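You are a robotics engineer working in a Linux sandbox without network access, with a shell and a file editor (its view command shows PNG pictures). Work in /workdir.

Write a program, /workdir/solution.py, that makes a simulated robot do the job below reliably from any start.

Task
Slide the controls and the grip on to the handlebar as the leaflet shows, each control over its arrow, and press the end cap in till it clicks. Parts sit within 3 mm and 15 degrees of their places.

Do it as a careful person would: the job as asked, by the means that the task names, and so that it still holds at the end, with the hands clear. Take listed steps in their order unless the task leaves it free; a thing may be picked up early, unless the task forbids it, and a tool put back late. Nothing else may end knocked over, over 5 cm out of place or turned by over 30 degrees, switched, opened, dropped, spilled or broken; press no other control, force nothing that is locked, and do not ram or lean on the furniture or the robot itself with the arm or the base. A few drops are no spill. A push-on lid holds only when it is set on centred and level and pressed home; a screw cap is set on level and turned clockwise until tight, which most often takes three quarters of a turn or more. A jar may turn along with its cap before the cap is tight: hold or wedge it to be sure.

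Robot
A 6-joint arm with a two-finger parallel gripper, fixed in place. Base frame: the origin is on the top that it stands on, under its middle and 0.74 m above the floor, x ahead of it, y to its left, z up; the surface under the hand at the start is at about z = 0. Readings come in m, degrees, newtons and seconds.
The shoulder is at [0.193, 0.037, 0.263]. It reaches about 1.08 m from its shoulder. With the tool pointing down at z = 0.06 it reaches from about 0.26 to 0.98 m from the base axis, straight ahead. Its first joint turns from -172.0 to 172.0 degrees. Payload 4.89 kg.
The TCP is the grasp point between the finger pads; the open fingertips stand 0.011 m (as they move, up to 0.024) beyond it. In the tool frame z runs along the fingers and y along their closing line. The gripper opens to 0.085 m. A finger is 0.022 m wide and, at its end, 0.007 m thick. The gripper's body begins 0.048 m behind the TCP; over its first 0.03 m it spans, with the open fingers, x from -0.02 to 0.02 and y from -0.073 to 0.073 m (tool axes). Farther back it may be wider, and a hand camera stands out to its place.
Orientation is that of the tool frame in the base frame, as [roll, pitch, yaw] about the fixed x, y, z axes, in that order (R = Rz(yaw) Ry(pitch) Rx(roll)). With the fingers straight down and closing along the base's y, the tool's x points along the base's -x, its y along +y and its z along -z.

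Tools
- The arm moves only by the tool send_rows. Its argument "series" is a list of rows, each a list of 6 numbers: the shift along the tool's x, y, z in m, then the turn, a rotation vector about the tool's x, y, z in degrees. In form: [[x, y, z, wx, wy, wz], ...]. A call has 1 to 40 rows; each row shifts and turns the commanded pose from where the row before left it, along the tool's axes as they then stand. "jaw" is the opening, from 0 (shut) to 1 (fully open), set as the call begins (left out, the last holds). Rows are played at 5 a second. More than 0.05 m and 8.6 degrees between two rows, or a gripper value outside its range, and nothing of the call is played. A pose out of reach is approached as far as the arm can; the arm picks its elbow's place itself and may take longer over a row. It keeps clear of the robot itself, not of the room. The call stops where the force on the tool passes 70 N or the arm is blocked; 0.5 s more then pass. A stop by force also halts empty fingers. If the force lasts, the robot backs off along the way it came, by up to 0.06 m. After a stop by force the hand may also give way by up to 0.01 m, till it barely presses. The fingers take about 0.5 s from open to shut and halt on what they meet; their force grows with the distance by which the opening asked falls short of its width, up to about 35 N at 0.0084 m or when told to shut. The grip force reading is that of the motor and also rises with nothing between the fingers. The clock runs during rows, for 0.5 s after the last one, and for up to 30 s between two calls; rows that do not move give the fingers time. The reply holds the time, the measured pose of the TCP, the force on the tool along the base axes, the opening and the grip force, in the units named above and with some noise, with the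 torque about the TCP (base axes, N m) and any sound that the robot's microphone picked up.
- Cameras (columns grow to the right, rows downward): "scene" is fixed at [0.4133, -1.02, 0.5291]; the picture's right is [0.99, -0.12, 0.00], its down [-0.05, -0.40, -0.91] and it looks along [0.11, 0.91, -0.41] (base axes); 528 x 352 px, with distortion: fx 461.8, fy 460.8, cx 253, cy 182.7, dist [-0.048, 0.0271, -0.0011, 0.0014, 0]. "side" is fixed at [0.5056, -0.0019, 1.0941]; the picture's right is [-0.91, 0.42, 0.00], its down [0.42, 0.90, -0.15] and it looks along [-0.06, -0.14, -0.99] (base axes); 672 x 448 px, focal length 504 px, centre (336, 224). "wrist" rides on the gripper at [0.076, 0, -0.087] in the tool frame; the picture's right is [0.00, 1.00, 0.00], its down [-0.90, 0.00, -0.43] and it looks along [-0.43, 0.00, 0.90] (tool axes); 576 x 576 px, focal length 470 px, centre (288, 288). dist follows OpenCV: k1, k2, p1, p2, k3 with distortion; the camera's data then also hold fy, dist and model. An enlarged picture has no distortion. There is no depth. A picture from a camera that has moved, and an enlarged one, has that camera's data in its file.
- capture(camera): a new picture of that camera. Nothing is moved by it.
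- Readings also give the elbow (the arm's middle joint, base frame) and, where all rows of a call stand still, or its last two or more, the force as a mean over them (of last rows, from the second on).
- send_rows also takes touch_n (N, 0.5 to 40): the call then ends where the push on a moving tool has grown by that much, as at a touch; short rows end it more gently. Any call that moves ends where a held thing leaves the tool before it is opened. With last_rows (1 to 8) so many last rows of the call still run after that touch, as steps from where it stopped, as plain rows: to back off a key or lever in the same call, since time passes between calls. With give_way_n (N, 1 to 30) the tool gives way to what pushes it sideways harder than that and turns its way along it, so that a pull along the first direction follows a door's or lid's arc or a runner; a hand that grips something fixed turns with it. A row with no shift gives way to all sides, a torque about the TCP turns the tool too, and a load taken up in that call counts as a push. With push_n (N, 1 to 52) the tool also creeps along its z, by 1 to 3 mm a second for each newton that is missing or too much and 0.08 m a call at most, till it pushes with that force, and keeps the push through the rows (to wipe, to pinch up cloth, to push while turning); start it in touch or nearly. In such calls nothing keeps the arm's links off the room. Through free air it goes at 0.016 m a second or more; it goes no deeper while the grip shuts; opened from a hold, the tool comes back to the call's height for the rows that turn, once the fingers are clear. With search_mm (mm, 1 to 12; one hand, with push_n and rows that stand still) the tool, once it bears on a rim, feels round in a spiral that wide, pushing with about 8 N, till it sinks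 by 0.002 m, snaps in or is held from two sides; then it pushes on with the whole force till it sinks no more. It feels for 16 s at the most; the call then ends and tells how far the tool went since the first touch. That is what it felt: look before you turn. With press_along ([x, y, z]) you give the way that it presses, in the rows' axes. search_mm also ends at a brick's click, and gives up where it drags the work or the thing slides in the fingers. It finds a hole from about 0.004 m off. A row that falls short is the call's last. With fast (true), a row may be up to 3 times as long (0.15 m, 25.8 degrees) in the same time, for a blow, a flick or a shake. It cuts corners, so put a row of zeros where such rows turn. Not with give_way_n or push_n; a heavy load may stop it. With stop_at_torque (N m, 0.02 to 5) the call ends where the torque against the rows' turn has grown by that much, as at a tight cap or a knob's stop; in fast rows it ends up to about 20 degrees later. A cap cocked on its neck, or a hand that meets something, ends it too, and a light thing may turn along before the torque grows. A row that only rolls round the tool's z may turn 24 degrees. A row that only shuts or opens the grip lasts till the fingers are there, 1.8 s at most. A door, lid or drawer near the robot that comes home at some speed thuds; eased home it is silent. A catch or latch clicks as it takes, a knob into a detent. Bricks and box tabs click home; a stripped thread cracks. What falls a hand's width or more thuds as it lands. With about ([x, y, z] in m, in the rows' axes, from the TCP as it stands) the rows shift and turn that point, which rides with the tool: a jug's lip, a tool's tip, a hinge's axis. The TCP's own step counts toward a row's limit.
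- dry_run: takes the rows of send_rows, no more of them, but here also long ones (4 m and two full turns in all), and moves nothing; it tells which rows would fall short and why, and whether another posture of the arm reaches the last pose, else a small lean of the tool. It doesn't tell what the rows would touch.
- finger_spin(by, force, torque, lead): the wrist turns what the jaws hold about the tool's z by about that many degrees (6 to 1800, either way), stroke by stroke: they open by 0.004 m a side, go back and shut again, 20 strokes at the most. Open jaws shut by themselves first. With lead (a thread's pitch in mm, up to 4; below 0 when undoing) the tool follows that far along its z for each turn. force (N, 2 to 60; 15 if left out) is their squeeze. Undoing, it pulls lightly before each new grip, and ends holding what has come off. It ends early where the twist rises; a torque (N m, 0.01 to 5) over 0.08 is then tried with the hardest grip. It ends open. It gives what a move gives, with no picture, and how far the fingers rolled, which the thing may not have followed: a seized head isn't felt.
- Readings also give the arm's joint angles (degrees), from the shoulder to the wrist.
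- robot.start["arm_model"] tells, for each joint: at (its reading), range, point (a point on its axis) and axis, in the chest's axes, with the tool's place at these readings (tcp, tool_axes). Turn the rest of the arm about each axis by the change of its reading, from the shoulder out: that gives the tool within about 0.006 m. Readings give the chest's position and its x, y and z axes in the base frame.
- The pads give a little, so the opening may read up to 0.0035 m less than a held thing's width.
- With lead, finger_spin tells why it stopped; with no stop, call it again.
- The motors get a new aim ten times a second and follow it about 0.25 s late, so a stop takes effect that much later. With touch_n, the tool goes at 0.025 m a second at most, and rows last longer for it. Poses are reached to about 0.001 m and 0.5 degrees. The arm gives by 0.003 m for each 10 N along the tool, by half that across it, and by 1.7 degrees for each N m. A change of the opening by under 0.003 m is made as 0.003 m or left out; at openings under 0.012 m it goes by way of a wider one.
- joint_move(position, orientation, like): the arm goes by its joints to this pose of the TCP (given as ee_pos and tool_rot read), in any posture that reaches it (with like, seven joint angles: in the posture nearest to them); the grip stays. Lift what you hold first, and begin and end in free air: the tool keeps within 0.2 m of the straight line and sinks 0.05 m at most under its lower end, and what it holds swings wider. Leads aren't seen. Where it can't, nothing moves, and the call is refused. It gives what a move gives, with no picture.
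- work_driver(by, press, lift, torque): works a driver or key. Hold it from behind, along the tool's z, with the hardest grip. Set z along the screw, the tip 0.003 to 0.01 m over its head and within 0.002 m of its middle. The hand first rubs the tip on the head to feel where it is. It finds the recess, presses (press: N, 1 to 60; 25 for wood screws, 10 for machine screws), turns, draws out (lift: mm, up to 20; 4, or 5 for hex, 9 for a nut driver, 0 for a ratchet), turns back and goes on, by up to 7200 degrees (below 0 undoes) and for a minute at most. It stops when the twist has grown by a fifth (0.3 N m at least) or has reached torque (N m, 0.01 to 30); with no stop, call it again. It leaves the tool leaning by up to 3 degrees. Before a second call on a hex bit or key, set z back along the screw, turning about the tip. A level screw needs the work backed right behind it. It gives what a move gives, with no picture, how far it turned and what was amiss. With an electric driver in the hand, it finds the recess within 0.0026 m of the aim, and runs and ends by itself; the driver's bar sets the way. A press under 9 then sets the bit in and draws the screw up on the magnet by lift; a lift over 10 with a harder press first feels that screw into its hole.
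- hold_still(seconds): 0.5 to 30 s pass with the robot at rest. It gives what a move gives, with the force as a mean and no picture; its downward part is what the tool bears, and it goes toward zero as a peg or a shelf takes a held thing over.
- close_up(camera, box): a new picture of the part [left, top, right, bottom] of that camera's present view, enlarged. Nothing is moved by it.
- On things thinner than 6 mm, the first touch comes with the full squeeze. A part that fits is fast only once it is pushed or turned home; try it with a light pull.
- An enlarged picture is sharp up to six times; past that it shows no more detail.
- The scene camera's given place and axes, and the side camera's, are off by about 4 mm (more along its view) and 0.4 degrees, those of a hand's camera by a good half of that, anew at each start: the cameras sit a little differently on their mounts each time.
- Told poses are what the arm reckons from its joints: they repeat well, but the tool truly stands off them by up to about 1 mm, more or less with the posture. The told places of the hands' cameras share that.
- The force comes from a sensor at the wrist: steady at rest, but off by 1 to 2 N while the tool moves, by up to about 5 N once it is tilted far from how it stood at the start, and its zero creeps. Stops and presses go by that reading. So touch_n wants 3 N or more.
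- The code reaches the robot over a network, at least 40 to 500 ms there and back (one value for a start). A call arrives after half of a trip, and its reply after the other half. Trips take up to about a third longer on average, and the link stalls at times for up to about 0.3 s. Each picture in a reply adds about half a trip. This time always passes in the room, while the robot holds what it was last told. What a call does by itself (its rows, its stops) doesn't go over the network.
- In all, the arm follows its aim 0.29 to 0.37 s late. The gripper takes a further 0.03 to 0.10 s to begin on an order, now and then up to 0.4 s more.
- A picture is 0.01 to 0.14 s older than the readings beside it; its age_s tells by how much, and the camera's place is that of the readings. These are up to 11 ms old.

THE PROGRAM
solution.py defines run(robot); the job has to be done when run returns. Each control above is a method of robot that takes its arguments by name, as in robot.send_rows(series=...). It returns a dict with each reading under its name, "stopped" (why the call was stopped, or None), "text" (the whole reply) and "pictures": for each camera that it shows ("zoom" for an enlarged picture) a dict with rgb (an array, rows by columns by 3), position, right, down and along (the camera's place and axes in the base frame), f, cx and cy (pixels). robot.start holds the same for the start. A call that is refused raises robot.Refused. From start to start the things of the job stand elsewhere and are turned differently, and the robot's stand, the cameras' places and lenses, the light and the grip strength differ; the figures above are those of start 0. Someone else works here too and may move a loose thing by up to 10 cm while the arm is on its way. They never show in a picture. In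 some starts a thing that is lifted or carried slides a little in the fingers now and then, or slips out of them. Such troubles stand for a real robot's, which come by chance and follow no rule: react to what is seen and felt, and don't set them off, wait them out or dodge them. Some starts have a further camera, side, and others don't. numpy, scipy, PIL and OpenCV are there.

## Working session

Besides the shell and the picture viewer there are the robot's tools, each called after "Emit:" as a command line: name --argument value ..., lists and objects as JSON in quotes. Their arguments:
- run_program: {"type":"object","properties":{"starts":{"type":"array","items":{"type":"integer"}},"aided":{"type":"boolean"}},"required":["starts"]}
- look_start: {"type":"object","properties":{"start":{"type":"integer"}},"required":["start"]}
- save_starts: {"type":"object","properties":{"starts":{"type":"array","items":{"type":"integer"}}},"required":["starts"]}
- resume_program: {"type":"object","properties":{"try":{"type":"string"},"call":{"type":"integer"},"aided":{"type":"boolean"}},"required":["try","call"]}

Start 0 reads:
time: 0.0
ee_pos: [0.3167, -0.4241, 0.3252]
tool_rot: [-179.9, 0.0, 180.0]
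contact_force: [0.0, 0.0, 0.0]
moment: [0.0, 0.0, 0.0]
opening: 0.0851
gripper_force: 0.1
joint angles: [-74.5, 0.6, 0.0, 107.4, 108.1, 90.1, -74.5]
elbow: [0.0679, -0.0021, 0.688]
chest position: [-0.0, -0.0, 0.2629]
chest axes: [[1.0, 0.0, 0.0], [0.0, 1.0, 0.0], [0.0, 0.0, 1.0]]
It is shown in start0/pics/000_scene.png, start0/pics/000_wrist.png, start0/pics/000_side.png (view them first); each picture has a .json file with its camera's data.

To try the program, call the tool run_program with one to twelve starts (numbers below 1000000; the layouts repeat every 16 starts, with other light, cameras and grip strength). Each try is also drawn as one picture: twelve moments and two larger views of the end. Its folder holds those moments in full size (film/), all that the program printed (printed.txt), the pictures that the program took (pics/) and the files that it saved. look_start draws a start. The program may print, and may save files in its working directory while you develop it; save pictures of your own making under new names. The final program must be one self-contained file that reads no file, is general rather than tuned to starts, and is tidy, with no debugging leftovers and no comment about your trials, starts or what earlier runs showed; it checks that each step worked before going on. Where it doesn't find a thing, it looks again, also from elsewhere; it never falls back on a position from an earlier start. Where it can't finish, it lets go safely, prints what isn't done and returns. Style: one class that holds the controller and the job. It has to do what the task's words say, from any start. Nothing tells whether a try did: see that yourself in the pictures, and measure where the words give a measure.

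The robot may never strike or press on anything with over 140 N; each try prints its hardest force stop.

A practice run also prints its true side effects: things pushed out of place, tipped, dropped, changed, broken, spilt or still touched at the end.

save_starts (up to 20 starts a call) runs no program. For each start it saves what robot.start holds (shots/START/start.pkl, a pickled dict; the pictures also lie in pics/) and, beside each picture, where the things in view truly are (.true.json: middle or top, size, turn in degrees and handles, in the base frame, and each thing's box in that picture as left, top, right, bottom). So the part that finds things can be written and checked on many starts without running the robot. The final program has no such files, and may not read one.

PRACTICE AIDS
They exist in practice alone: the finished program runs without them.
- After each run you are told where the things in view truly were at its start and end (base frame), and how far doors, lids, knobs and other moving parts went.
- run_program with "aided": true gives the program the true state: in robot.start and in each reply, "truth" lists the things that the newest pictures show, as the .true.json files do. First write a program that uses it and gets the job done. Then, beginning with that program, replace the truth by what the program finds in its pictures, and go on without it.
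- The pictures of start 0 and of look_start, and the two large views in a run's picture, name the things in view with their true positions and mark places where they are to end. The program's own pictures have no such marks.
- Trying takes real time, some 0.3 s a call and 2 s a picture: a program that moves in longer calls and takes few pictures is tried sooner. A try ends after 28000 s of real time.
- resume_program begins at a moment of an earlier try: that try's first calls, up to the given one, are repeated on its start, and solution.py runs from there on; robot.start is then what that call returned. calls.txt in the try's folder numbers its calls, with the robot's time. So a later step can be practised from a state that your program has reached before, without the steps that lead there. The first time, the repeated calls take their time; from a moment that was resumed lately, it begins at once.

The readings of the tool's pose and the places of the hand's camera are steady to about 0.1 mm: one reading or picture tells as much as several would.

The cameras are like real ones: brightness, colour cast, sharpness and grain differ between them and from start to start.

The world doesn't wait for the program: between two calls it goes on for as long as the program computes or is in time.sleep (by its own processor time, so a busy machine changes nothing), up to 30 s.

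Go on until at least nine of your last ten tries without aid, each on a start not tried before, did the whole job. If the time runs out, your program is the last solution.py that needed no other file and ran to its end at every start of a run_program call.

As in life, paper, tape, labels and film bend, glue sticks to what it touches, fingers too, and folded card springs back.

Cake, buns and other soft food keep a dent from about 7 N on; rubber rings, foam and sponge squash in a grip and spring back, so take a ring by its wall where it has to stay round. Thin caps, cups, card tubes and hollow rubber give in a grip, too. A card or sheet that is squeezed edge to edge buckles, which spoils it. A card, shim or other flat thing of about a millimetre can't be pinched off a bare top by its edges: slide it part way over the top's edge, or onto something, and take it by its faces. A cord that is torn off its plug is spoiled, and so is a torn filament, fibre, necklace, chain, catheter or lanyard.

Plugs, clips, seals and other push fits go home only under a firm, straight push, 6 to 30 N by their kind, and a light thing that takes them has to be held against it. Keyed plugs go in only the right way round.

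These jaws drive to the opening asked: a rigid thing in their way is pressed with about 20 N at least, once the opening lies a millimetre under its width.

```bash
cd /workdir && ls -laR . | head -50 && cat start0/pics/*.json; nproc; free -g; python3 -c "import numpy, scipy, cv2, PIL; print(numpy.__version__, scipy.__version__, cv2.__version__, PIL.__version__)"
```

```text
.:
total 16
drwxr-xr-x  4 agent agent 4096 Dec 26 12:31 .
drwxr-xr-x 22 root  root  4096 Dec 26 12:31 ..
drwxr-xr-x  2 agent agent 4096 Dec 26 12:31 pics
drwxr-xr-x  3 agent agent 4096 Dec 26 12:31 start0

./pics:
total 8
drwxr-xr-x 2 agent agent 4096 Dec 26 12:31 .
drwxr-xr-x 4 agent agent 4096 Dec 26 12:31 ..

./start0:
total 12
drwxr-xr-x 3 agent agent 4096 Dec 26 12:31 .
drwxr-xr-x 4 agent agent 4096 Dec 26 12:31 ..
drwxr-xr-x 2 agent agent 4096 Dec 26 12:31 pics

./start0/pics:
total 1044
drwxr-xr-x 2 agent agent   4096 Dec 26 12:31 .
drwxr-xr-x 3 agent agent   4096 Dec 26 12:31 ..
-rw-r--r-- 1 agent agent    274 Jan  1  1970 000_scene.json
-rw-r--r-- 1 agent agent 264952 Jan  1  1970 000_scene.png
-rw-r--r-- 1 agent agent    199 Jan  1  1970 000_side.json
-rw-r--r-- 1 agent agent 405982 Jan  1  1970 000_side.png
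-rw-r--r-- 1 agent agent    198 Jan  1  1970 000_wrist.json
-rw-r--r-- 1 agent agent 369294 Jan  1  1970 000_wrist.png
{"position": [0.4133, -1.02, 0.5291], "right": [0.9926, -0.1214, 0.0], "down": [-0.0495, -0.4049, -0.913], "along": [0.1109, 0.9063, -0.4079], "f": 461.8, "cx": 253.0, "cy": 182.7, "fy": 460.8, "dist": [-0.048, 0.0271, -0.0011, 0.0014, 0], "model": "radial", "age_s": 0.059}{"position": [0.5056, -0.0019, 1.0941], "right": [-0.9069, 0.4213, 0.0], "down": [0.4165, 0.8967, -0.1497], "along": [-0.0631, -0.1358, -0.9887], "f": 503.7, "cx": 336.0, "cy": 224.0, "age_s": 0.058}{"position": [0.2395, -0.4246, 0.4124], "right": [0.0015, 1.0, -0.0023], "down": [0.9023, -0.0003, 0.4312], "along": [0.4312, -0.0028, -0.9023], "f": 470.2, "cx": 288.0, "cy": 288.0, "age_s": 0.038}2
               total        used        free      shared  buff/cache   available
Mem:               3           0           3           0           0           3
Swap:              0           0           0
2.3.5 1.16.1 4.12.0 12.3.0
```

View /workdir/start0/pics/000_scene.png

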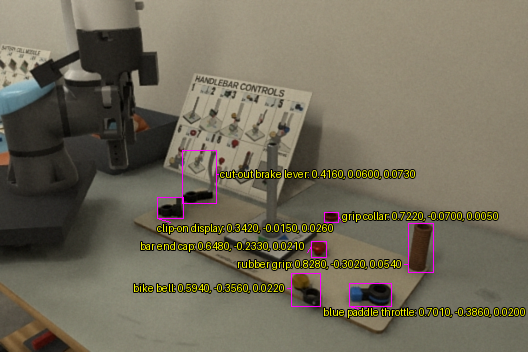

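View /workdir/start0/pics/000_wrist.png

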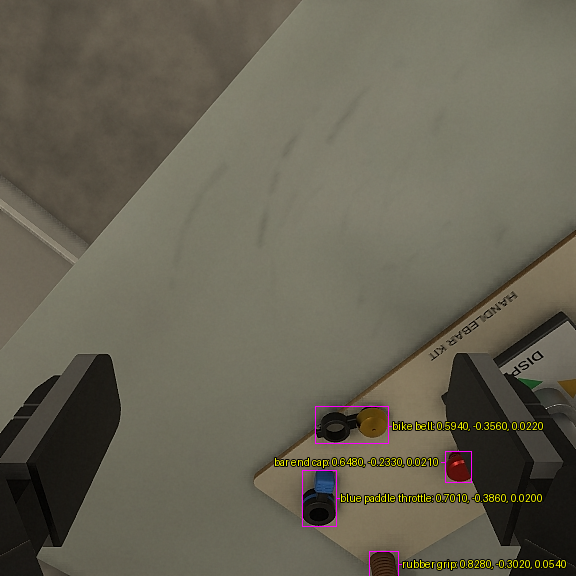

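View /workdir/start0/pics/000_side.png

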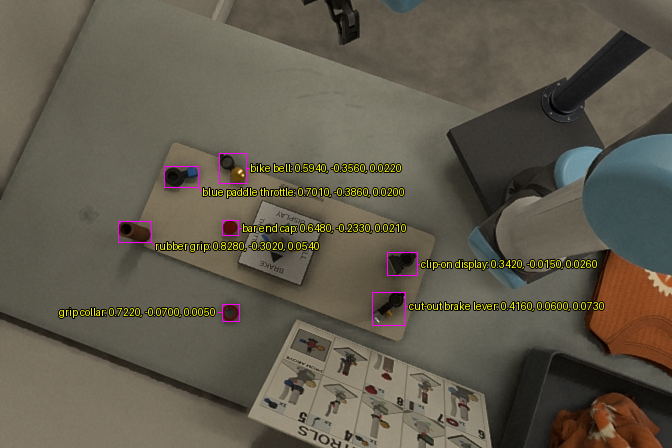

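Emit:
save_starts --starts '[0,1,2,3,4,5,6,7,8,9,10,11,12,13,14,15]'

```text
shots/0: start.pkl, pics/000_scene.true.json, pics/000_wrist.true.json, pics/000_side.true.json
shots/1: start.pkl, pics/000_scene.true.json, pics/000_wrist.true.json, pics/000_side.true.json
shots/2: start.pkl, pics/000_scene.true.json, pics/000_wrist.true.json, pics/000_side.true.json
shots/3: start.pkl, pics/000_scene.true.json, pics/000_wrist.true.json, pics/000_side.true.json
shots/4: start.pkl, pics/000_scene.true.json, pics/000_wrist.true.json, pics/000_side.true.json
shots/5: start.pkl, pics/000_scene.true.json, pics/000_wrist.true.json, pics/000_side.true.json
shots/6: start.pkl, pics/000_scene.true.json, pics/000_wrist.true.json, pics/000_side.true.json
shots/7: start.pkl, pics/000_scene.true.json, pics/000_wrist.true.json, pics/000_side.true.json
shots/8: start.pkl, pics/000_scene.true.json, pics/000_wrist.true.json, pics/000_side.true.json
shots/9: start.pkl, pics/000_scene.true.json, pics/000_wrist.true.json, pics/000_side.true.json
shots/10: start.pkl, pics/000_scene.true.json, pics/000_wrist.true.json, pics/000_side.true.json
shots/11: start.pkl, pics/000_scene.true.json, pics/000_wrist.true.json, pics/000_side.true.json
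shots/12: start.pkl, pics/000_scene.true.json, pics/000_wrist.true.json, pics/000_side.true.json
shots/13: start.pkl, pics/000_scene.true.json, pics/000_wrist.true.json, pics/000_side.true.json
shots/14: start.pkl, pics/000_scene.true.json, pics/000_wrist.true.json, pics/000_side.true.json
shots/15: start.pkl, pics/000_scene.true.json, pics/000_wrist.true.json, pics/000_side.true.json
```

```bash
cd /workdir && ls -R shots/0 shots/1; cat shots/0/pics/000_scene.true.json; echo; python3 -c "
import pickle
s=pickle.load(open('shots/0/start.pkl','rb'))
for k,v in s.items():
    if k=='pictures':
        for c,p in v.items():
            print(c,{a:(b if a!='rgb' else b.shape) for a,b in p.items()})
    else: print(k,repr(v))
"
```

```text
shots/0:
pics
start.pkl

shots/0/pics:
000_scene.json
000_scene.png
000_scene.true.json
000_side.json
000_side.png
000_side.true.json
000_wrist.json
000_wrist.png
000_wrist.true.json

shots/1:
pics
start.pkl

shots/1/pics:
000_scene.json
000_scene.png
000_scene.true.json
000_side.json
000_side.png
000_side.true.json
000_wrist.json
000_wrist.png
000_wrist.true.json
{"time_s": 0.0, "things": [{"name": "clip-on display", "centre": [0.342, -0.015, 0.026], "size": [0.042, 0.057, 0.034], "yaw": 90.0, "tilt": 0, "foot_top_z": [0.009, 0.043], "box": [157, 197, 183, 218]}, {"name": "bike bell", "centre": [0.594, -0.356, 0.022], "size": [0.034, 0.078, 0.026], "yaw": -163.0, "tilt": 0, "foot_top_z": [0.009, 0.035], "box": [291, 273, 320, 306]}, {"name": "cut-out brake lever", "centre": [0.416, 0.06, 0.073], "size": [0.036, 0.091, 0.129], "yaw": 102.0, "tilt": 0, "foot_top_z": [0.009, 0.138], "box": [182, 150, 216, 203]}, {"name": "blue paddle throttle", "centre": [0.701, -0.386, 0.02], "size": [0.039, 0.07, 0.022], "yaw": -98.0, "tilt": 0, "foot_top_z":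 [0.009, 0.031], "box": [349, 283, 391, 306]}, {"name": "grip collar", "centre": [0.722, -0.07, 0.005], "size": [0.035, 0.035, 0.01], "yaw": -52.0, "tilt": 0, "foot_top_z": [0.0, 0.01], "box": [324, 212, 338, 222]}, {"name": "rubber grip", "centre": [0.828, -0.302, 0.054], "size": [0.032, 0.032, 0.09], "yaw": -123.0, "tilt": 0, "foot_top_z": [0.009, 0.099], "box": [408, 223, 433, 272]}, {"name": "bar end cap", "centre": [0.648, -0.233, 0.021], "size": [0.032, 0.032, 0.024], "yaw": 125.0, "tilt": 0, "foot_top_z": [0.009, 0.033], "box": [311, 241, 326, 257]}]}
stopped None
text 'time: 0.0\nee_pos: [0.3167, -0.4241, 0.3252]\ntool_rot: [-179.9, 0.0, 180.0]\ncontact_force: [0.0, 0.0, 0.0]\nmoment: [0.0, 0.0, 0.0]\nopening: 0.0851\ngripper_force: 0.1\njoint angles: [-74.5, 0.6, 0.0, 107.4, 108.1, 90.1, -74.5]\nelbow: [0.0679, -0.0021, 0.688]\nchest position: [-0.0, -0.0, 0.2629]\nchest axes: [[1.0, 0.0, 0.0], [0.0, 1.0, 0.0], [0.0, 0.0, 1.0]]'
time 0.0
ee_pos [0.3167, -0.4241, 0.3252]
tool_rot [-179.9, 0.0, 180.0]
contact_force [0.0, 0.0, 0.0]
moment [0.0, 0.0, 0.0]
opening 0.0851
gripper_force 0.1
joint angles [-74.5, 0.6, 0.0, 107.4, 108.1, 90.1, -74.5]
elbow [0.0679, -0.0021, 0.688]
chest position [-0.0, -0.0, 0.2629]
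chest axes [[1.0, 0.0, 0.0], [0.0, 1.0, 0.0], [0.0, 0.0, 1.0]]
scene {'position': array([ 0.4133, -1.02  ,  0.5291]), 'right': array([ 0.9926, -0.1214,  0.    ]), 'down': array([-0.0495, -0.4049, -0.913 ]), 'along': array([ 0.1109,  0.9063, -0.4079]), 'f': 461.8, 'cx': 253.0, 'cy': 182.7, 'fy': 460.8, 'dist': array([-0.048 ,  0.0271, -0.0011,  0.0014,  0.    ]), 'model': 'radial', 'age_s': 0.059, 'rgb': (352, 528, 3)}
wrist {'position': array([ 0.2395, -0.4246,  0.4124]), 'right': array([ 0.0015,  1.    , -0.0023]), 'down': array([ 9.023e-01, -3.000e-04,  4.312e-01]), 'along': array([ 0.4312, -0.0028, -0.9023]), 'f': 470.2, 'cx': 288.0, 'cy': 288.0, 'age_s': 0.038, 'rgb': (576, 576, 3)}
side {'position': array([ 0.5056, -0.0019,  1.0941]), 'right': array([-0.9069,  0.4213,  0.    ]), 'down': array([ 0.4165,  0.8967, -0.1497]), 'along': array([-0.0631, -0.1358, -0.9887]), 'f': 503.7, 'cx': 336.0, 'cy': 224.0, 'age_s': 0.058, 'rgb': (448, 672, 3)}
arm_model {'at': [-74.48, 0.56, 0.0, 107.42, 108.07, 90.05, -74.46], 'range': [[-170.0, 170.0], [-95.0, 112.0], [0.0, 0.0], [2.0, 164.0], [-66.0, 273.0], [-170.0, 170.0], [-175.0, 175.0]], 'point': [[0.06, 0.0, 0.0], [0.193, 0.0369, 0.0], [0.193, 0.0369, 0.0], [0.0678, -0.0021, 0.425], [0.1676, -0.3614, 0.304], [0.29, -0.3274, 0.304], [0.3167, -0.4239, 0.2042]], 'axis': [[0.0, 0.0, 1.0], [0.9636, 0.2675, 0.0], [0.0, 0.0, 0.0], [0.9636, 0.2675, 0.0], [-0.9636, -0.2675, 0.0], [-0.2675, 0.9636, -0.0015], [-0.0005, -0.0017, -1.0]], 'slides': [False, False, False, False, False, False, False], 'tcp': [0.3166, -0.4242, 0.0621], 'tool_axes': [[-1.0, 0.0005, 0.0005], [0.0005, 1.0, -0.0017], [-0.0005, -0.0017, -1.0]]}
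```

```bash
cd /workdir && python3 -c "
import json,glob
for i in range(16):
    d={}
    for c in ['scene','side','wrist']:
        try: t=json.load(open(f'shots/{i}/pics/000_{c}.true.json'))
        except Exception as e: print('no',c); continue
        print(i,c,json.dumps(t)[:100]) if i<0 else None
        for o in (t if isinstance(t,list) else t.get('things')):
            d[o['name']]=o
    print('---',i)
    for k,o in d.items(): print('  ',{a:b for a,b in o.items() if a!='box'})
" | cut -c1-220
```

```text
--- 0
   {'name': 'clip-on display', 'centre': [0.342, -0.015, 0.026], 'size': [0.042, 0.057, 0.034], 'yaw': 90.0, 'tilt': 0, 'foot_top_z': [0.009, 0.043]}
   {'name': 'bike bell', 'centre': [0.594, -0.356, 0.022], 'size': [0.034, 0.078, 0.026], 'yaw': -163.0, 'tilt': 0, 'foot_top_z': [0.009, 0.035]}
   {'name': 'cut-out brake lever', 'centre': [0.416, 0.06, 0.073], 'size': [0.036, 0.091, 0.129], 'yaw': 102.0, 'tilt': 0, 'foot_top_z': [0.009, 0.138]}
   {'name': 'blue paddle throttle', 'centre': [0.701, -0.386, 0.02], 'size': [0.039, 0.07, 0.022], 'yaw': -98.0, 'tilt': 0, 'foot_top_z': [0.009, 0.031]}
   {'name': 'grip collar', 'centre': [0.722, -0.07, 0.005], 'size': [0.035, 0.035, 0.01], 'yaw': -52.0, 'tilt': 0, 'foot_top_z': [0.0, 0.01]}
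   {'name': 'rubber grip', 'centre': [0.828, -0.302, 0.054], 'size': [0.032, 0.032, 0.09], 'yaw': -123.0, 'tilt': 0, 'foot_top_z': [0.009, 0.099]}
   {'name': 'bar end cap', 'centre': [0.648, -0.233, 0.021], 'size': [0.032, 0.032, 0.024], 'yaw': 125.0, 'tilt': 0, 'foot_top_z': [0.009, 0.033]}
--- 1
   {'name': 'clip-on display', 'centre': [0.681, -0.394, 0.026], 'size': [0.042, 0.057, 0.034], 'yaw': 41.0, 'tilt': 0, 'foot_top_z': [0.009, 0.043]}
   {'name': 'bike bell', 'centre': [0.416, -0.187, 0.018], 'size': [0.034, 0.078, 0.026], 'yaw': 117.0, 'tilt': 14, 'foot_top_z': [-0.003, 0.039]}
   {'name': 'cut-out brake lever', 'centre': [0.68, -0.296, 0.073], 'size': [0.036, 0.091, 0.129], 'yaw': -126.0, 'tilt': 0, 'foot_top_z': [0.009, 0.138]}
   {'name': 'blue paddle throttle', 'centre': [0.21, -0.214, 0.02], 'size': [0.039, 0.07, 0.022], 'yaw': -176.0, 'tilt': 0, 'foot_top_z': [0.009, 0.031]}
   {'name': 'grip collar', 'centre': [0.547, -0.33, 0.014], 'size': [0.035, 0.035, 0.01], 'yaw': 163.0, 'tilt': 0, 'foot_top_z': [0.009, 0.019]}
   {'name': 'rubber grip', 'centre': [0.18, -0.354, 0.054], 'size': [0.032, 0.032, 0.09], 'yaw': -133.0, 'tilt': 0, 'foot_top_z': [0.009, 0.099]}
   {'name': 'bar end cap', 'centre': [0.42, -0.506, 0.012], 'size': [0.032, 0.032, 0.024], 'yaw': -83.0, 'tilt': 180, 'foot_top_z': [0.0, 0.024]}
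   {'name': 'handlebar stand', 'centre': [0.439, -0.335, 0.118], 'size': [0.146, 0.146, 0.217], 'yaw': -180.0, 'tilt': 0, 'foot_top_z': [0.009, 0.226]}
   {'name': 'handlebar kit board', 'centre': [0.439, -0.325, 0.005], 'size': [0.62, 0.24, 0.009], 'yaw': -180.0, 'tilt': 0, 'foot_top_z': [0.0, 0.009]}
   {'name': 'handlebar leaflet', 'centre': [0.74, -0.569, 0.133], 'size': [0.42, 0.193, 0.265], 'yaw': 177.0, 'tilt': 0, 'foot_top_z': [0.0, 0.265]}
--- 2
   {'name': 'clip-on display', 'centre': [0.752, -0.385, 0.026], 'size': [0.042, 0.057, 0.034], 'yaw': 73.0, 'tilt': 17, 'foot_top_z': [0.0, 0.053]}
   {'name': 'bike bell', 'centre': [0.55, -0.198, 0.022], 'size': [0.034, 0.078, 0.026], 'yaw': 27.0, 'tilt': 0, 'foot_top_z': [0.009, 0.035]}
   {'name': 'cut-out brake lever', 'centre': [0.672, -0.336, 0.073], 'size': [0.036, 0.091, 0.129], 'yaw': 168.0, 'tilt': 0, 'foot_top_z': [0.009, 0.138]}
   {'name': 'blue paddle throttle', 'centre': [0.196, -0.275, 0.02], 'size': [0.039, 0.07, 0.022], 'yaw': -165.0, 'tilt': 0, 'foot_top_z': [0.009, 0.031]}
   {'name': 'grip collar', 'centre': [0.444, -0.514, 0.005], 'size': [0.035, 0.035, 0.01], 'yaw': 94.0, 'tilt': 0, 'foot_top_z': [0.0, 0.01]}
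   {'name': 'rubber grip', 'centre': [0.136, -0.472, 0.045], 'size': [0.032, 0.032, 0.09], 'yaw': -112.0, 'tilt': 0, 'foot_top_z': [0.0, 0.09]}
   {'name': 'bar end cap', 'centre': [0.384, -0.468, 0.012], 'size': [0.032, 0.032, 0.024], 'yaw': -13.0, 'tilt': 0, 'foot_top_z': [0.0, 0.024]}
   {'name': 'handlebar stand', 'centre': [0.44, -0.335, 0.118], 'size': [0.146, 0.146, 0.217], 'yaw': 180.0, 'tilt': 0, 'foot_top_z': [0.009, 0.226]}
   {'name': 'handlebar kit board', 'centre': [0.44, -0.325, 0.004], 'size': [0.62, 0.24, 0.009], 'yaw': 180.0, 'tilt': 0, 'foot_top_z': [0.0, 0.009]}
--- 3
   {'name': 'clip-on display', 'centre': [0.301, -0.313, 0.026], 'size': [0.042, 0.057, 0.034], 'yaw': 71.0, 'tilt': 0, 'foot_top_z': [0.009, 0.043]}
   {'name': 'bike bell', 'centre': [0.177, -0.305, 0.013], 'size': [0.034, 0.078, 0.026], 'yaw': 175.0, 'tilt': 0, 'foot_top_z': [0.0, 0.026]}
   {'name': 'cut-out brake lever', 'centre': [0.325, -0.207, 0.073], 'size': [0.036, 0.091, 0.129], 'yaw': -165.0, 'tilt': 0, 'foot_top_z': [0.009, 0.138]}
   {'name': 'blue paddle throttle', 'centre': [0.25, -0.691, 0.02], 'size': [0.039, 0.07, 0.022], 'yaw': 72.0, 'tilt': 0, 'foot_top_z': [0.009, 0.031]}
   {'name': 'grip collar', 'centre': [0.336, -0.599, 0.014], 'size': [0.035, 0.035, 0.01], 'yaw': -137.0, 'tilt': 0, 'foot_top_z': [0.009, 0.019]}
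   {'name': 'rubber grip', 'centre': [0.374, -0.727, 0.054], 'size': [0.032, 0.032, 0.09], 'yaw': -38.0, 'tilt': 0, 'foot_top_z': [0.009, 0.099]}
   {'name': 'bar end cap', 'centre': [0.442, -0.56, 0.021], 'size': [0.032, 0.032, 0.024], 'yaw': 108.0, 'tilt': 0, 'foot_top_z': [0.009, 0.033]}
   {'name': 'handlebar stand', 'centre': [0.335, -0.46, 0.118], 'size': [0.146, 0.146, 0.217], 'yaw': -90.0, 'tilt': 0, 'foot_top_z': [0.009, 0.226]}
   {'name': 'handlebar kit board', 'centre': [0.325, -0.46, 0.005], 'size': [0.62, 0.24, 0.009], 'yaw': -90.0, 'tilt': 0, 'foot_top_z': [0.0, 0.009]}
--- 4
   {'name': 'clip-on display', 'centre': [0.407, -0.04, 0.026], 'size': [0.042, 0.057, 0.034], 'yaw': 164.0, 'tilt': 0, 'foot_top_z': [0.009, 0.043]}
   {'name': 'bike bell', 'centre': [0.538, -0.243, 0.022], 'size': [0.034, 0.078, 0.026], 'yaw': 131.0, 'tilt': 0, 'foot_top_z': [0.009, 0.035]}
   {'name': 'cut-out brake lever', 'centre': [0.411, 0.053, 0.073], 'size': [0.036, 0.091, 0.129], 'yaw': -130.0, 'tilt': 0, 'foot_top_z': [0.009, 0.138]}
   {'name': 'blue paddle throttle', 'centre': [0.691, -0.436, 0.011], 'size': [0.039, 0.07, 0.022], 'yaw': -134.0, 'tilt': 0, 'foot_top_z': [0.0, 0.022]}
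   {'name': 'grip collar', 'centre': [0.519, 0.117, 0.012], 'size': [0.035, 0.035, 0.01], 'yaw': -133.0, 'tilt': 26, 'foot_top_z': [0.0, 0.025]}
   {'name': 'rubber grip', 'centre': [0.8, -0.33, 0.054], 'size': [0.032, 0.032, 0.09], 'yaw': -148.0, 'tilt': 0, 'foot_top_z': [0.009, 0.099]}
   {'name': 'bar end cap', 'centre': [0.699, -0.189, 0.021], 'size': [0.032, 0.032, 0.024], 'yaw': 46.0, 'tilt': 0, 'foot_top_z': [0.009, 0.033]}
   {'name': 'handlebar stand', 'centre': [0.598, -0.124, 0.118], 'size': [0.146, 0.146, 0.217], 'yaw': -45.0, 'tilt': 0, 'foot_top_z': [0.009, 0.226]}
   {'name': 'handlebar kit board', 'centre': [0.59, -0.131, 0.005], 'size': [0.62, 0.24, 0.009], 'yaw': -45.0, 'tilt': 0, 'foot_top_z': [0.0, 0.009]}
--- 5
   {'name': 'clip-on display', 'centre': [0.379, 0.007, 0.026], 'size': [0.042, 0.057, 0.034], 'yaw': -20.0, 'tilt': 0, 'foot_top_z': [0.009, 0.043]}
   {'name': 'bike bell', 'centre': [0.57, -0.301, 0.017], 'size': [0.034, 0.078, 0.026], 'yaw': 40.0, 'tilt': 21, 'foot_top_z': [-0.002, 0.037]}
   {'name': 'cut-out brake lever', 'centre': [0.33, 0.103, 0.073], 'size': [0.036, 0.091, 0.129], 'yaw': 153.0, 'tilt': 0, 'foot_top_z': [0.009, 0.138]}
   {'name': 'blue paddle throttle', 'centre': [0.657, -0.268, 0.02], 'size': [0.039, 0.07, 0.022], 'yaw': -30.0, 'tilt': 0, 'foot_top_z': [0.009, 0.031]}
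   {'name': 'grip collar', 'centre': [0.419, 0.066, 0.014], 'size': [0.035, 0.035, 0.01], 'yaw': -118.0, 'tilt': 0, 'foot_top_z': [0.009, 0.019]}
   {'name': 'rubber grip', 'centre': [0.799, -0.303, 0.016], 'size': [0.032, 0.032, 0.09], 'yaw': 44.0, 'tilt': 90, 'foot_top_z': [-0.007, 0.039]}
   {'name': 'bar end cap', 'centre': [0.677, -0.173, 0.021], 'size': [0.032, 0.032, 0.024], 'yaw': 36.0, 'tilt': 0, 'foot_top_z': [0.009, 0.033]}
   {'name': 'handlebar stand', 'centre': [0.527, -0.053, 0.118], 'size': [0.146, 0.146, 0.217], 'yaw': -45.0, 'tilt': 0, 'foot_top_z': [0.009, 0.226]}
   {'name': 'handlebar kit board', 'centre': [0.52, -0.06, 0.005], 'size': [0.62, 0.24, 0.009], 'yaw': -45.0, 'tilt': 0, 'foot_top_z': [0.0, 0.009]}
   {'name': 'handlebar leaflet', 'centre': [0.524, 0.289, 0.133], 'size': [0.42, 0.193, 0.265], 'yaw': -44.0, 'tilt': 0, 'foot_top_z': [0.0, 0.265]}
--- 6
   {'name': 'clip-on display', 'centre': [0.494, -0.058, 0.026], 'size': [0.042, 0.057, 0.034], 'yaw': 34.0, 'tilt': 0, 'foot_top_z': [0.009, 0.043]}
   {'name': 'bike bell', 'centre': [0.576, -0.288, 0.022], 'size': [0.034, 0.078, 0.026], 'yaw': 177.0, 'tilt': 0, 'foot_top_z': [0.009, 0.035]}
   {'name': 'cut-out brake lever', 'centre': [0.393, 0.013, 0.073], 'size': [0.036, 0.091, 0.129], 'yaw': 38.0, 'tilt': 0, 'foot_top_z': [0.009, 0.138]}
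   {'name': 'blue paddle throttle', 'centre': [0.772, -0.349, 0.02], 'size': [0.039, 0.07, 0.022], 'yaw': 4.0, 'tilt': 0, 'foot_top_z': [0.009, 0.031]}
   {'name': 'grip collar', 'centre': [0.73, -0.053, 0.005], 'size': [0.035, 0.035, 0.01], 'yaw': 88.0, 'tilt': 0, 'foot_top_z': [0.0, 0.01]}
   {'name': 'rubber grip', 'centre': [0.708, -0.262, 0.054], 'size': [0.032, 0.032, 0.09], 'yaw': 168.0, 'tilt': 0, 'foot_top_z': [0.009, 0.099]}
   {'name': 'bar end cap', 'centre': [0.804, -0.129, 0.012], 'size': [0.032, 0.032, 0.024], 'yaw': -60.0, 'tilt': 0, 'foot_top_z': [0.0, 0.024]}
   {'name': 'handlebar stand', 'centre': [0.598, -0.124, 0.118], 'size': [0.146, 0.146, 0.217], 'yaw': -45.0, 'tilt': 0, 'foot_top_z': [0.009, 0.226]}
   {'name': 'handlebar kit board', 'centre': [0.59, -0.131, 0.005], 'size': [0.62, 0.24, 0.009], 'yaw': -45.0, 'tilt': 0, 'foot_top_z': [0.0, 0.009]}
   {'name': 'handlebar leaflet', 'centre': [0.567, 0.245, 0.133], 'size': [0.42, 0.193, 0.265], 'yaw': -45.0, 'tilt': 0, 'foot_top_z': [0.0, 0.265]}
--- 7
   {'name': 'clip-on display', 'centre': [0.61, -0.275, 0.026], 'size': [0.042, 0.057, 0.034], 'yaw': -4.0, 'tilt': 0, 'foot_top_z': [0.009, 0.043]}
   {'name': 'bike bell', 'centre': [0.324, -0.225, 0.022], 'size': [0.034, 0.078, 0.026], 'yaw': 90.0, 'tilt': 0, 'foot_top_z': [0.009, 0.035]}
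   {'name': 'cut-out brake lever', 'centre': [0.678, -0.361, 0.073], 'size': [0.036, 0.091, 0.129], 'yaw': -17.0, 'tilt': 0, 'foot_top_z': [0.009, 0.138]}
   {'name': 'blue paddle throttle', 'centre': [0.205, -0.2, 0.019], 'size': [0.039, 0.07, 0.022], 'yaw': 162.0, 'tilt': 13, 'foot_top_z': [-0.001, 0.039]}
   {'name': 'grip collar', 'centre': [0.351, -0.498, 0.005], 'size': [0.035, 0.035, 0.01], 'yaw': -174.0, 'tilt': 0, 'foot_top_z': [0.0, 0.01]}
   {'name': 'rubber grip', 'centre': [0.191, -0.434, 0.054], 'size': [0.032, 0.032, 0.09], 'yaw': -83.0, 'tilt': 0, 'foot_top_z': [0.009, 0.099]}
   {'name': 'bar end cap', 'centre': [0.291, -0.468, 0.012], 'size': [0.032, 0.032, 0.024], 'yaw': -79.0, 'tilt': 0, 'foot_top_z': [0.0, 0.024]}
   {'name': 'handlebar stand', 'centre': [0.44, -0.335, 0.118], 'size': [0.146, 0.146, 0.217], 'yaw': -180.0, 'tilt': 0, 'foot_top_z': [0.009, 0.226]}
   {'name': 'handlebar kit board', 'centre': [0.44, -0.325, 0.005], 'size': [0.62, 0.24, 0.009], 'yaw': -180.0, 'tilt': 0, 'foot_top_z': [0.0, 0.009]}
   {'name': 'handlebar leaflet', 'centre': [0.713, -0.569, 0.133], 'size': [0.42, 0.193, 0.265], 'yaw': 179.0, 'tilt': 0, 'foot_top_z': [0.0, 0.265]}
--- 8
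   {'name': 'clip-on display', 'centre': [0.326, -0.103, 0.026], 'size': [0.042, 0.057, 0.034], 'yaw': 132.0, 'tilt': 0, 'foot_top_z': [0.009, 0.043]}
   {'name': 'bike bell', 'centre': [0.516, -0.417, 0.013], 'size': [0.034, 0.078, 0.026], 'yaw': 121.0, 'tilt': 0, 'foot_top_z': [0.0, 0.026]}
   {'name': 'cut-out brake lever', 'centre': [0.37, 0.04, 0.073], 'size': [0.036, 0.091, 0.129], 'yaw': -88.0, 'tilt': 0, 'foot_top_z': [0.009, 0.138]}
   {'name': 'blue paddle throttle', 'centre': [0.728, -0.442, 0.019], 'size': [0.039, 0.07, 0.022], 'yaw': 61.0, 'tilt': 12, 'foot_top_z': [0.0, 0.038]}
   {'name': 'grip collar', 'centre': [0.427, -0.089, 0.014], 'size': [0.035, 0.035, 0.01], 'yaw': -111.0, 'tilt': 0, 'foot_top_z': [0.009, 0.019]}
   {'name': 'rubber grip', 'centre': [0.829, -0.25, 0.016], 'size': [0.032, 0.032, 0.09], 'yaw': -44.0, 'tilt': 90, 'foot_top_z': [-0.005, 0.037]}
   {'name': 'bar end cap', 'centre': [0.672, -0.202, 0.021], 'size': [0.032, 0.032, 0.024], 'yaw': 70.0, 'tilt': 0, 'foot_top_z': [0.009, 0.033]}
   {'name': 'handlebar leaflet', 'centre': [0.513, 0.153, 0.133], 'size': [0.42, 0.193, 0.265], 'yaw': -42.0, 'tilt': 0, 'foot_top_z': [0.0, 0.265]}
   {'name': 'orange shop t-shirt', 'centre': [0.115, 0.469, 0.046], 'corners': [[-0.006, 0.403, 0.007], [0.144, 0.363, 0.006], [0.246, 0.489, 0.019], [0.102, 0.611, 0.009]], 'top_z': 0.147, 'own_corners': [[0.2, 0.546, 0
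--- 9
   {'name': 'clip-on display', 'centre': [0.614, -0.255, 0.026], 'size': [0.042, 0.057, 0.034], 'yaw': 60.0, 'tilt': 0, 'foot_top_z': [0.009, 0.043]}
   {'name': 'bike bell', 'centre': [0.318, -0.18, 0.018], 'size': [0.034, 0.078, 0.026], 'yaw': 154.0, 'tilt': 9, 'foot_top_z': [-0.002, 0.038]}
   {'name': 'cut-out brake lever', 'centre': [0.722, -0.383, 0.073], 'size': [0.036, 0.091, 0.129], 'yaw': -19.0, 'tilt': 0, 'foot_top_z': [0.009, 0.138]}
   {'name': 'blue paddle throttle', 'centre': [0.174, -0.213, 0.02], 'size': [0.039, 0.07, 0.022], 'yaw': 32.0, 'tilt': 0, 'foot_top_z': [0.009, 0.031]}
   {'name': 'grip collar', 'centre': [0.358, -0.451, 0.012], 'size': [0.035, 0.035, 0.01], 'yaw': 56.0, 'tilt': 25, 'foot_top_z': [-0.003, 0.027]}
   {'name': 'rubber grip', 'centre': [0.187, -0.331, 0.054], 'size': [0.032, 0.032, 0.09], 'yaw': -108.0, 'tilt': 0, 'foot_top_z': [0.009, 0.099]}
   {'name': 'bar end cap', 'centre': [0.435, -0.478, 0.012], 'size': [0.032, 0.032, 0.024], 'yaw': -180.0, 'tilt': 0, 'foot_top_z': [0.0, 0.024]}
   {'name': 'handlebar stand', 'centre': [0.44, -0.335, 0.118], 'size': [0.146, 0.146, 0.217], 'yaw': -180.0, 'tilt': 0, 'foot_top_z': [0.009, 0.226]}
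   {'name': 'handlebar kit board', 'centre': [0.44, -0.325, 0.005], 'size': [0.62, 0.24, 0.009], 'yaw': -180.0, 'tilt': 0, 'foot_top_z': [0.0, 0.009]}
   {'name': 'handlebar leaflet', 'centre': [0.705, -0.568, 0.133], 'size': [0.42, 0.193, 0.265], 'yaw': 179.0, 'tilt': 0, 'foot_top_z': [0.0, 0.265]}
--- 10
   {'name': 'clip-on display', 'centre': [0.307, -0.318, 0.026], 'size': [0.042, 0.057, 0.034], 'yaw': -59.0, 'tilt': 0, 'foot_top_z': [0.009, 0.043]}
   {'name': 'bike bell', 'centre': [0.18, -0.537, 0.018], 'size': [0.034, 0.078, 0.026], 'yaw': -60.0, 'tilt': 9, 'foot_top_z': [-0.002, 0.038]}
   {'name': 'cut-out brake lever', 'centre': [0.314, -0.169, 0.073], 'size': [0.036, 0.091, 0.129], 'yaw': -97.0, 'tilt': 0, 'foot_top_z': [0.009, 0.138]}
   {'name': 'blue paddle throttle', 'centre': [0.182, -0.758, 0.016], 'size': [0.039, 0.07, 0.022], 'yaw': 152.0, 'tilt': 9, 'foot_top_z': [-0.001, 0.033]}
   {'name': 'grip collar', 'centre': [0.429, -0.33, 0.014], 'size': [0.035, 0.035, 0.01], 'yaw': -115.0, 'tilt': 0, 'foot_top_z': [0.009, 0.019]}
   {'name': 'rubber grip', 'centre': [0.304, -0.59, 0.054], 'size': [0.032, 0.032, 0.09], 'yaw': 164.0, 'tilt': 0, 'foot_top_z': [0.009, 0.099]}
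   {'name': 'bar end cap', 'centre': [0.361, -0.654, 0.021], 'size': [0.032, 0.032, 0.024], 'yaw': -85.0, 'tilt': 0, 'foot_top_z': [0.009, 0.033]}
   {'name': 'handlebar stand', 'centre': [0.335, -0.46, 0.118], 'size': [0.146, 0.146, 0.217], 'yaw': -90.0, 'tilt': 0, 'foot_top_z': [0.009, 0.226]}
   {'name': 'handlebar kit board', 'centre': [0.325, -0.46, 0.005], 'size': [0.62, 0.24, 0.009], 'yaw': -90.0, 'tilt': 0, 'foot_top_z': [0.0, 0.009]}
   {'name': 'handlebar leaflet', 'centre': [0.575, -0.159, 0.133], 'size': [0.42, 0.193, 0.265], 'yaw': -92.0, 'tilt': 0, 'foot_top_z': [0.0, 0.265]}
--- 11
   {'name': 'clip-on display', 'centre': [0.453, 0.071, 0.026], 'size': [0.042, 0.057, 0.034], 'yaw': 84.0, 'tilt': 0, 'foot_top_z': [0.009, 0.043]}
   {'name': 'bike bell', 'centre': [0.472, -0.291, 0.013], 'size': [0.034, 0.078, 0.026], 'yaw': 40.0, 'tilt': 0, 'foot_top_z': [0.0, 0.026]}
   {'name': 'cut-out brake lever', 'centre': [0.325, -0.01, 0.073], 'size': [0.036, 0.091, 0.129], 'yaw': 90.0, 'tilt': 0, 'foot_top_z': [0.009, 0.138]}
   {'name': 'blue paddle throttle', 'centre': [0.658, -0.416, 0.02], 'size': [0.039, 0.07, 0.022], 'yaw': 5.0, 'tilt': 0, 'foot_top_z': [0.009, 0.031]}
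   {'name': 'grip collar', 'centre': [0.501, 0.019, 0.014], 'size': [0.035, 0.035, 0.01], 'yaw': -46.0, 'tilt': 0, 'foot_top_z': [0.009, 0.019]}
   {'name': 'rubber grip', 'centre': [0.738, -0.313, 0.054], 'size': [0.032, 0.032, 0.09], 'yaw': -127.0, 'tilt': 0, 'foot_top_z': [0.009, 0.099]}
   {'name': 'bar end cap', 'centre': [0.662, -0.055, 0.012], 'size': [0.032, 0.032, 0.024], 'yaw': 100.0, 'tilt': 0, 'foot_top_z': [0.0, 0.024]}
   {'name': 'handlebar stand', 'centre': [0.562, -0.159, 0.118], 'size': [0.146, 0.146, 0.217], 'yaw': -45.0, 'tilt': 0, 'foot_top_z': [0.009, 0.226]}
   {'name': 'handlebar kit board', 'centre': [0.555, -0.166, 0.005], 'size': [0.62, 0.24, 0.009], 'yaw': -45.0, 'tilt': 0, 'foot_top_z': [0.0, 0.009]}
--- 12
   {'name': 'clip-on display', 'centre': [0.257, -0.188, 0.024], 'size': [0.042, 0.057, 0.034], 'yaw': 119.0, 'tilt': 13, 'foot_top_z': [0.0, 0.047]}
   {'name': 'bike bell', 'centre': [0.196, -0.657, 0.022], 'size': [0.034, 0.078, 0.026], 'yaw': 171.0, 'tilt': 0, 'foot_top_z': [0.009, 0.035]}
   {'name': 'cut-out brake lever', 'centre': [0.289, -0.269, 0.073], 'size': [0.036, 0.091, 0.129], 'yaw': 76.0, 'tilt': 0, 'foot_top_z': [0.009, 0.138]}
   {'name': 'blue paddle throttle', 'centre': [0.138, -0.819, 0.011], 'size': [0.039, 0.07, 0.022], 'yaw': 48.0, 'tilt': 0, 'foot_top_z': [0.0, 0.022]}
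   {'name': 'grip collar', 'centre': [0.41, -0.509, 0.01], 'size': [0.035, 0.035, 0.01], 'yaw': -52.0, 'tilt': 17, 'foot_top_z': [-0.002, 0.022]}
   {'name': 'rubber grip', 'centre': [0.359, -0.777, 0.054], 'size': [0.032, 0.032, 0.09], 'yaw': -147.0, 'tilt': 0, 'foot_top_z': [0.009, 0.099]}
   {'name': 'bar end cap', 'centre': [0.428, -0.725, 0.012], 'size': [0.032, 0.032, 0.024], 'yaw': -171.0, 'tilt': 0, 'foot_top_z': [0.0, 0.024]}
   {'name': 'handlebar stand', 'centre': [0.285, -0.51, 0.118], 'size': [0.146, 0.146, 0.217], 'yaw': -90.0, 'tilt': 0, 'foot_top_z': [0.009, 0.226]}
   {'name': 'handlebar kit board', 'centre': [0.275, -0.51, 0.005], 'size': [0.62, 0.24, 0.009], 'yaw': -90.0, 'tilt': 0, 'foot_top_z': [0.0, 0.009]}
--- 13
   {'name': 'clip-on display', 'centre': [0.621, -0.261, 0.026], 'size': [0.042, 0.057, 0.034], 'yaw': -80.0, 'tilt': 0, 'foot_top_z': [0.009, 0.043]}
   {'name': 'bike bell', 'centre': [0.419, -0.165, 0.013], 'size': [0.034, 0.078, 0.026], 'yaw': -1.0, 'tilt': 0, 'foot_top_z': [0.0, 0.026]}
   {'name': 'cut-out brake lever', 'centre': [0.705, -0.41, 0.073], 'size': [0.036, 0.091, 0.129], 'yaw': 144.0, 'tilt': 0, 'foot_top_z': [0.009, 0.138]}
   {'name': 'blue paddle throttle', 'centre': [0.178, -0.199, 0.018], 'size': [0.039, 0.07, 0.022], 'yaw': -110.0, 'tilt': 23, 'foot_top_z': [-0.003, 0.04]}
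   {'name': 'grip collar', 'centre': [0.6, -0.364, 0.014], 'size': [0.035, 0.035, 0.01], 'yaw': -29.0, 'tilt': 0, 'foot_top_z': [0.009, 0.019]}
   {'name': 'rubber grip', 'centre': [0.185, -0.349, 0.054], 'size': [0.032, 0.032, 0.09], 'yaw': -15.0, 'tilt': 0, 'foot_top_z': [0.009, 0.099]}
   {'name': 'bar end cap', 'centre': [0.357, -0.529, 0.012], 'size': [0.032, 0.032, 0.024], 'yaw': 121.0, 'tilt': 0, 'foot_top_z': [0.0, 0.024]}
--- 14
   {'name': 'clip-on display', 'centre': [0.409, -0.019, 0.026], 'size': [0.042, 0.057, 0.034], 'yaw': -138.0, 'tilt': 0, 'foot_top_z': [0.009, 0.043]}
   {'name': 'bike bell', 'centre': [0.429, -0.136, 0.022], 'size': [0.034, 0.078, 0.026], 'yaw': 44.0, 'tilt': 0, 'foot_top_z': [0.009, 0.035]}
   {'name': 'cut-out brake lever', 'centre': [0.383, 0.085, 0.073], 'size': [0.036, 0.091, 0.129], 'yaw': 51.0, 'tilt': 0, 'foot_top_z': [0.009, 0.138]}
   {'name': 'blue paddle throttle', 'centre': [0.827, -0.432, 0.011], 'size': [0.039, 0.07, 0.022], 'yaw': 88.0, 'tilt': 0, 'foot_top_z': [0.0, 0.022]}
   {'name': 'grip collar', 'centre': [0.558, 0.04, 0.014], 'size': [0.035, 0.035, 0.01], 'yaw': -68.0, 'tilt': 0, 'foot_top_z': [0.009, 0.019]}
   {'name': 'rubber grip', 'centre': [0.679, -0.238, 0.054], 'size': [0.032, 0.032, 0.09], 'yaw': 85.0, 'tilt': 0, 'foot_top_z': [0.009, 0.099]}
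   {'name': 'bar end cap', 'centre': [0.827, -0.154, 0.012], 'size': [0.032, 0.032, 0.024], 'yaw': -56.0, 'tilt': 0, 'foot_top_z': [0.0, 0.024]}
   {'name': 'handlebar stand', 'centre': [0.598, -0.124, 0.118], 'size': [0.146, 0.146, 0.217], 'yaw': -45.0, 'tilt': 0, 'foot_top_z': [0.009, 0.226]}
   {'name': 'handlebar leaflet', 'centre': [0.554, 0.254, 0.133], 'size': [0.42, 0.193, 0.265], 'yaw': -41.0, 'tilt': 0, 'foot_top_z': [0.0, 0.265]}
   {'name': 'handlebar kit board', 'centre': [0.59, -0.131, 0.005], 'size': [0.62, 0.24, 0.009], 'yaw': -45.0, 'tilt': 0, 'foot_top_z': [0.0, 0.009]}
--- 15
   {'name': 'clip-on display', 'centre': [0.58, -0.261, 0.026], 'size': [0.042, 0.057, 0.034], 'yaw': 23.0, 'tilt': 0, 'foot_top_z': [0.009, 0.043]}
   {'name': 'bike bell', 'centre': [0.343, -0.144, 0.017], 'size': [0.034, 0.078, 0.026], 'yaw': -130.0, 'tilt': 22, 'foot_top_z': [-0.002, 0.037]}
   {'name': 'cut-out brake lever', 'centre': [0.327, 0.113, 0.073], 'size': [0.036, 0.091, 0.129], 'yaw': 1.0, 'tilt': 0, 'foot_top_z': [0.009, 0.138]}
   {'name': 'blue paddle throttle', 'centre': [0.691, -0.378, 0.011], 'size': [0.039, 0.07, 0.022], 'yaw': 94.0, 'tilt': 0, 'foot_top_z': [0.0, 0.022]}
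   {'name': 'grip collar', 'centre': [0.485, 0.068, 0.014], 'size': [0.035, 0.035, 0.01], 'yaw': -122.0, 'tilt': 0, 'foot_top_z': [0.009, 0.019]}
   {'name': 'rubber grip', 'centre': [0.79, -0.187, 0.045], 'size': [0.032, 0.032, 0.09], 'yaw': -136.0, 'tilt': 0, 'foot_top_z': [0.0, 0.09]}
   {'name': 'bar end cap', 'centre': [0.669, -0.011, 0.012], 'size': [0.032, 0.032, 0.024], 'yaw': 65.0, 'tilt': 0, 'foot_top_z': [0.0, 0.024]}
   {'name': 'handlebar leaflet', 'centre': [0.447, 0.294, 0.133], 'size': [0.42, 0.193, 0.265], 'yaw': -45.0, 'tilt': 0, 'foot_top_z': [0.0, 0.265]}
```

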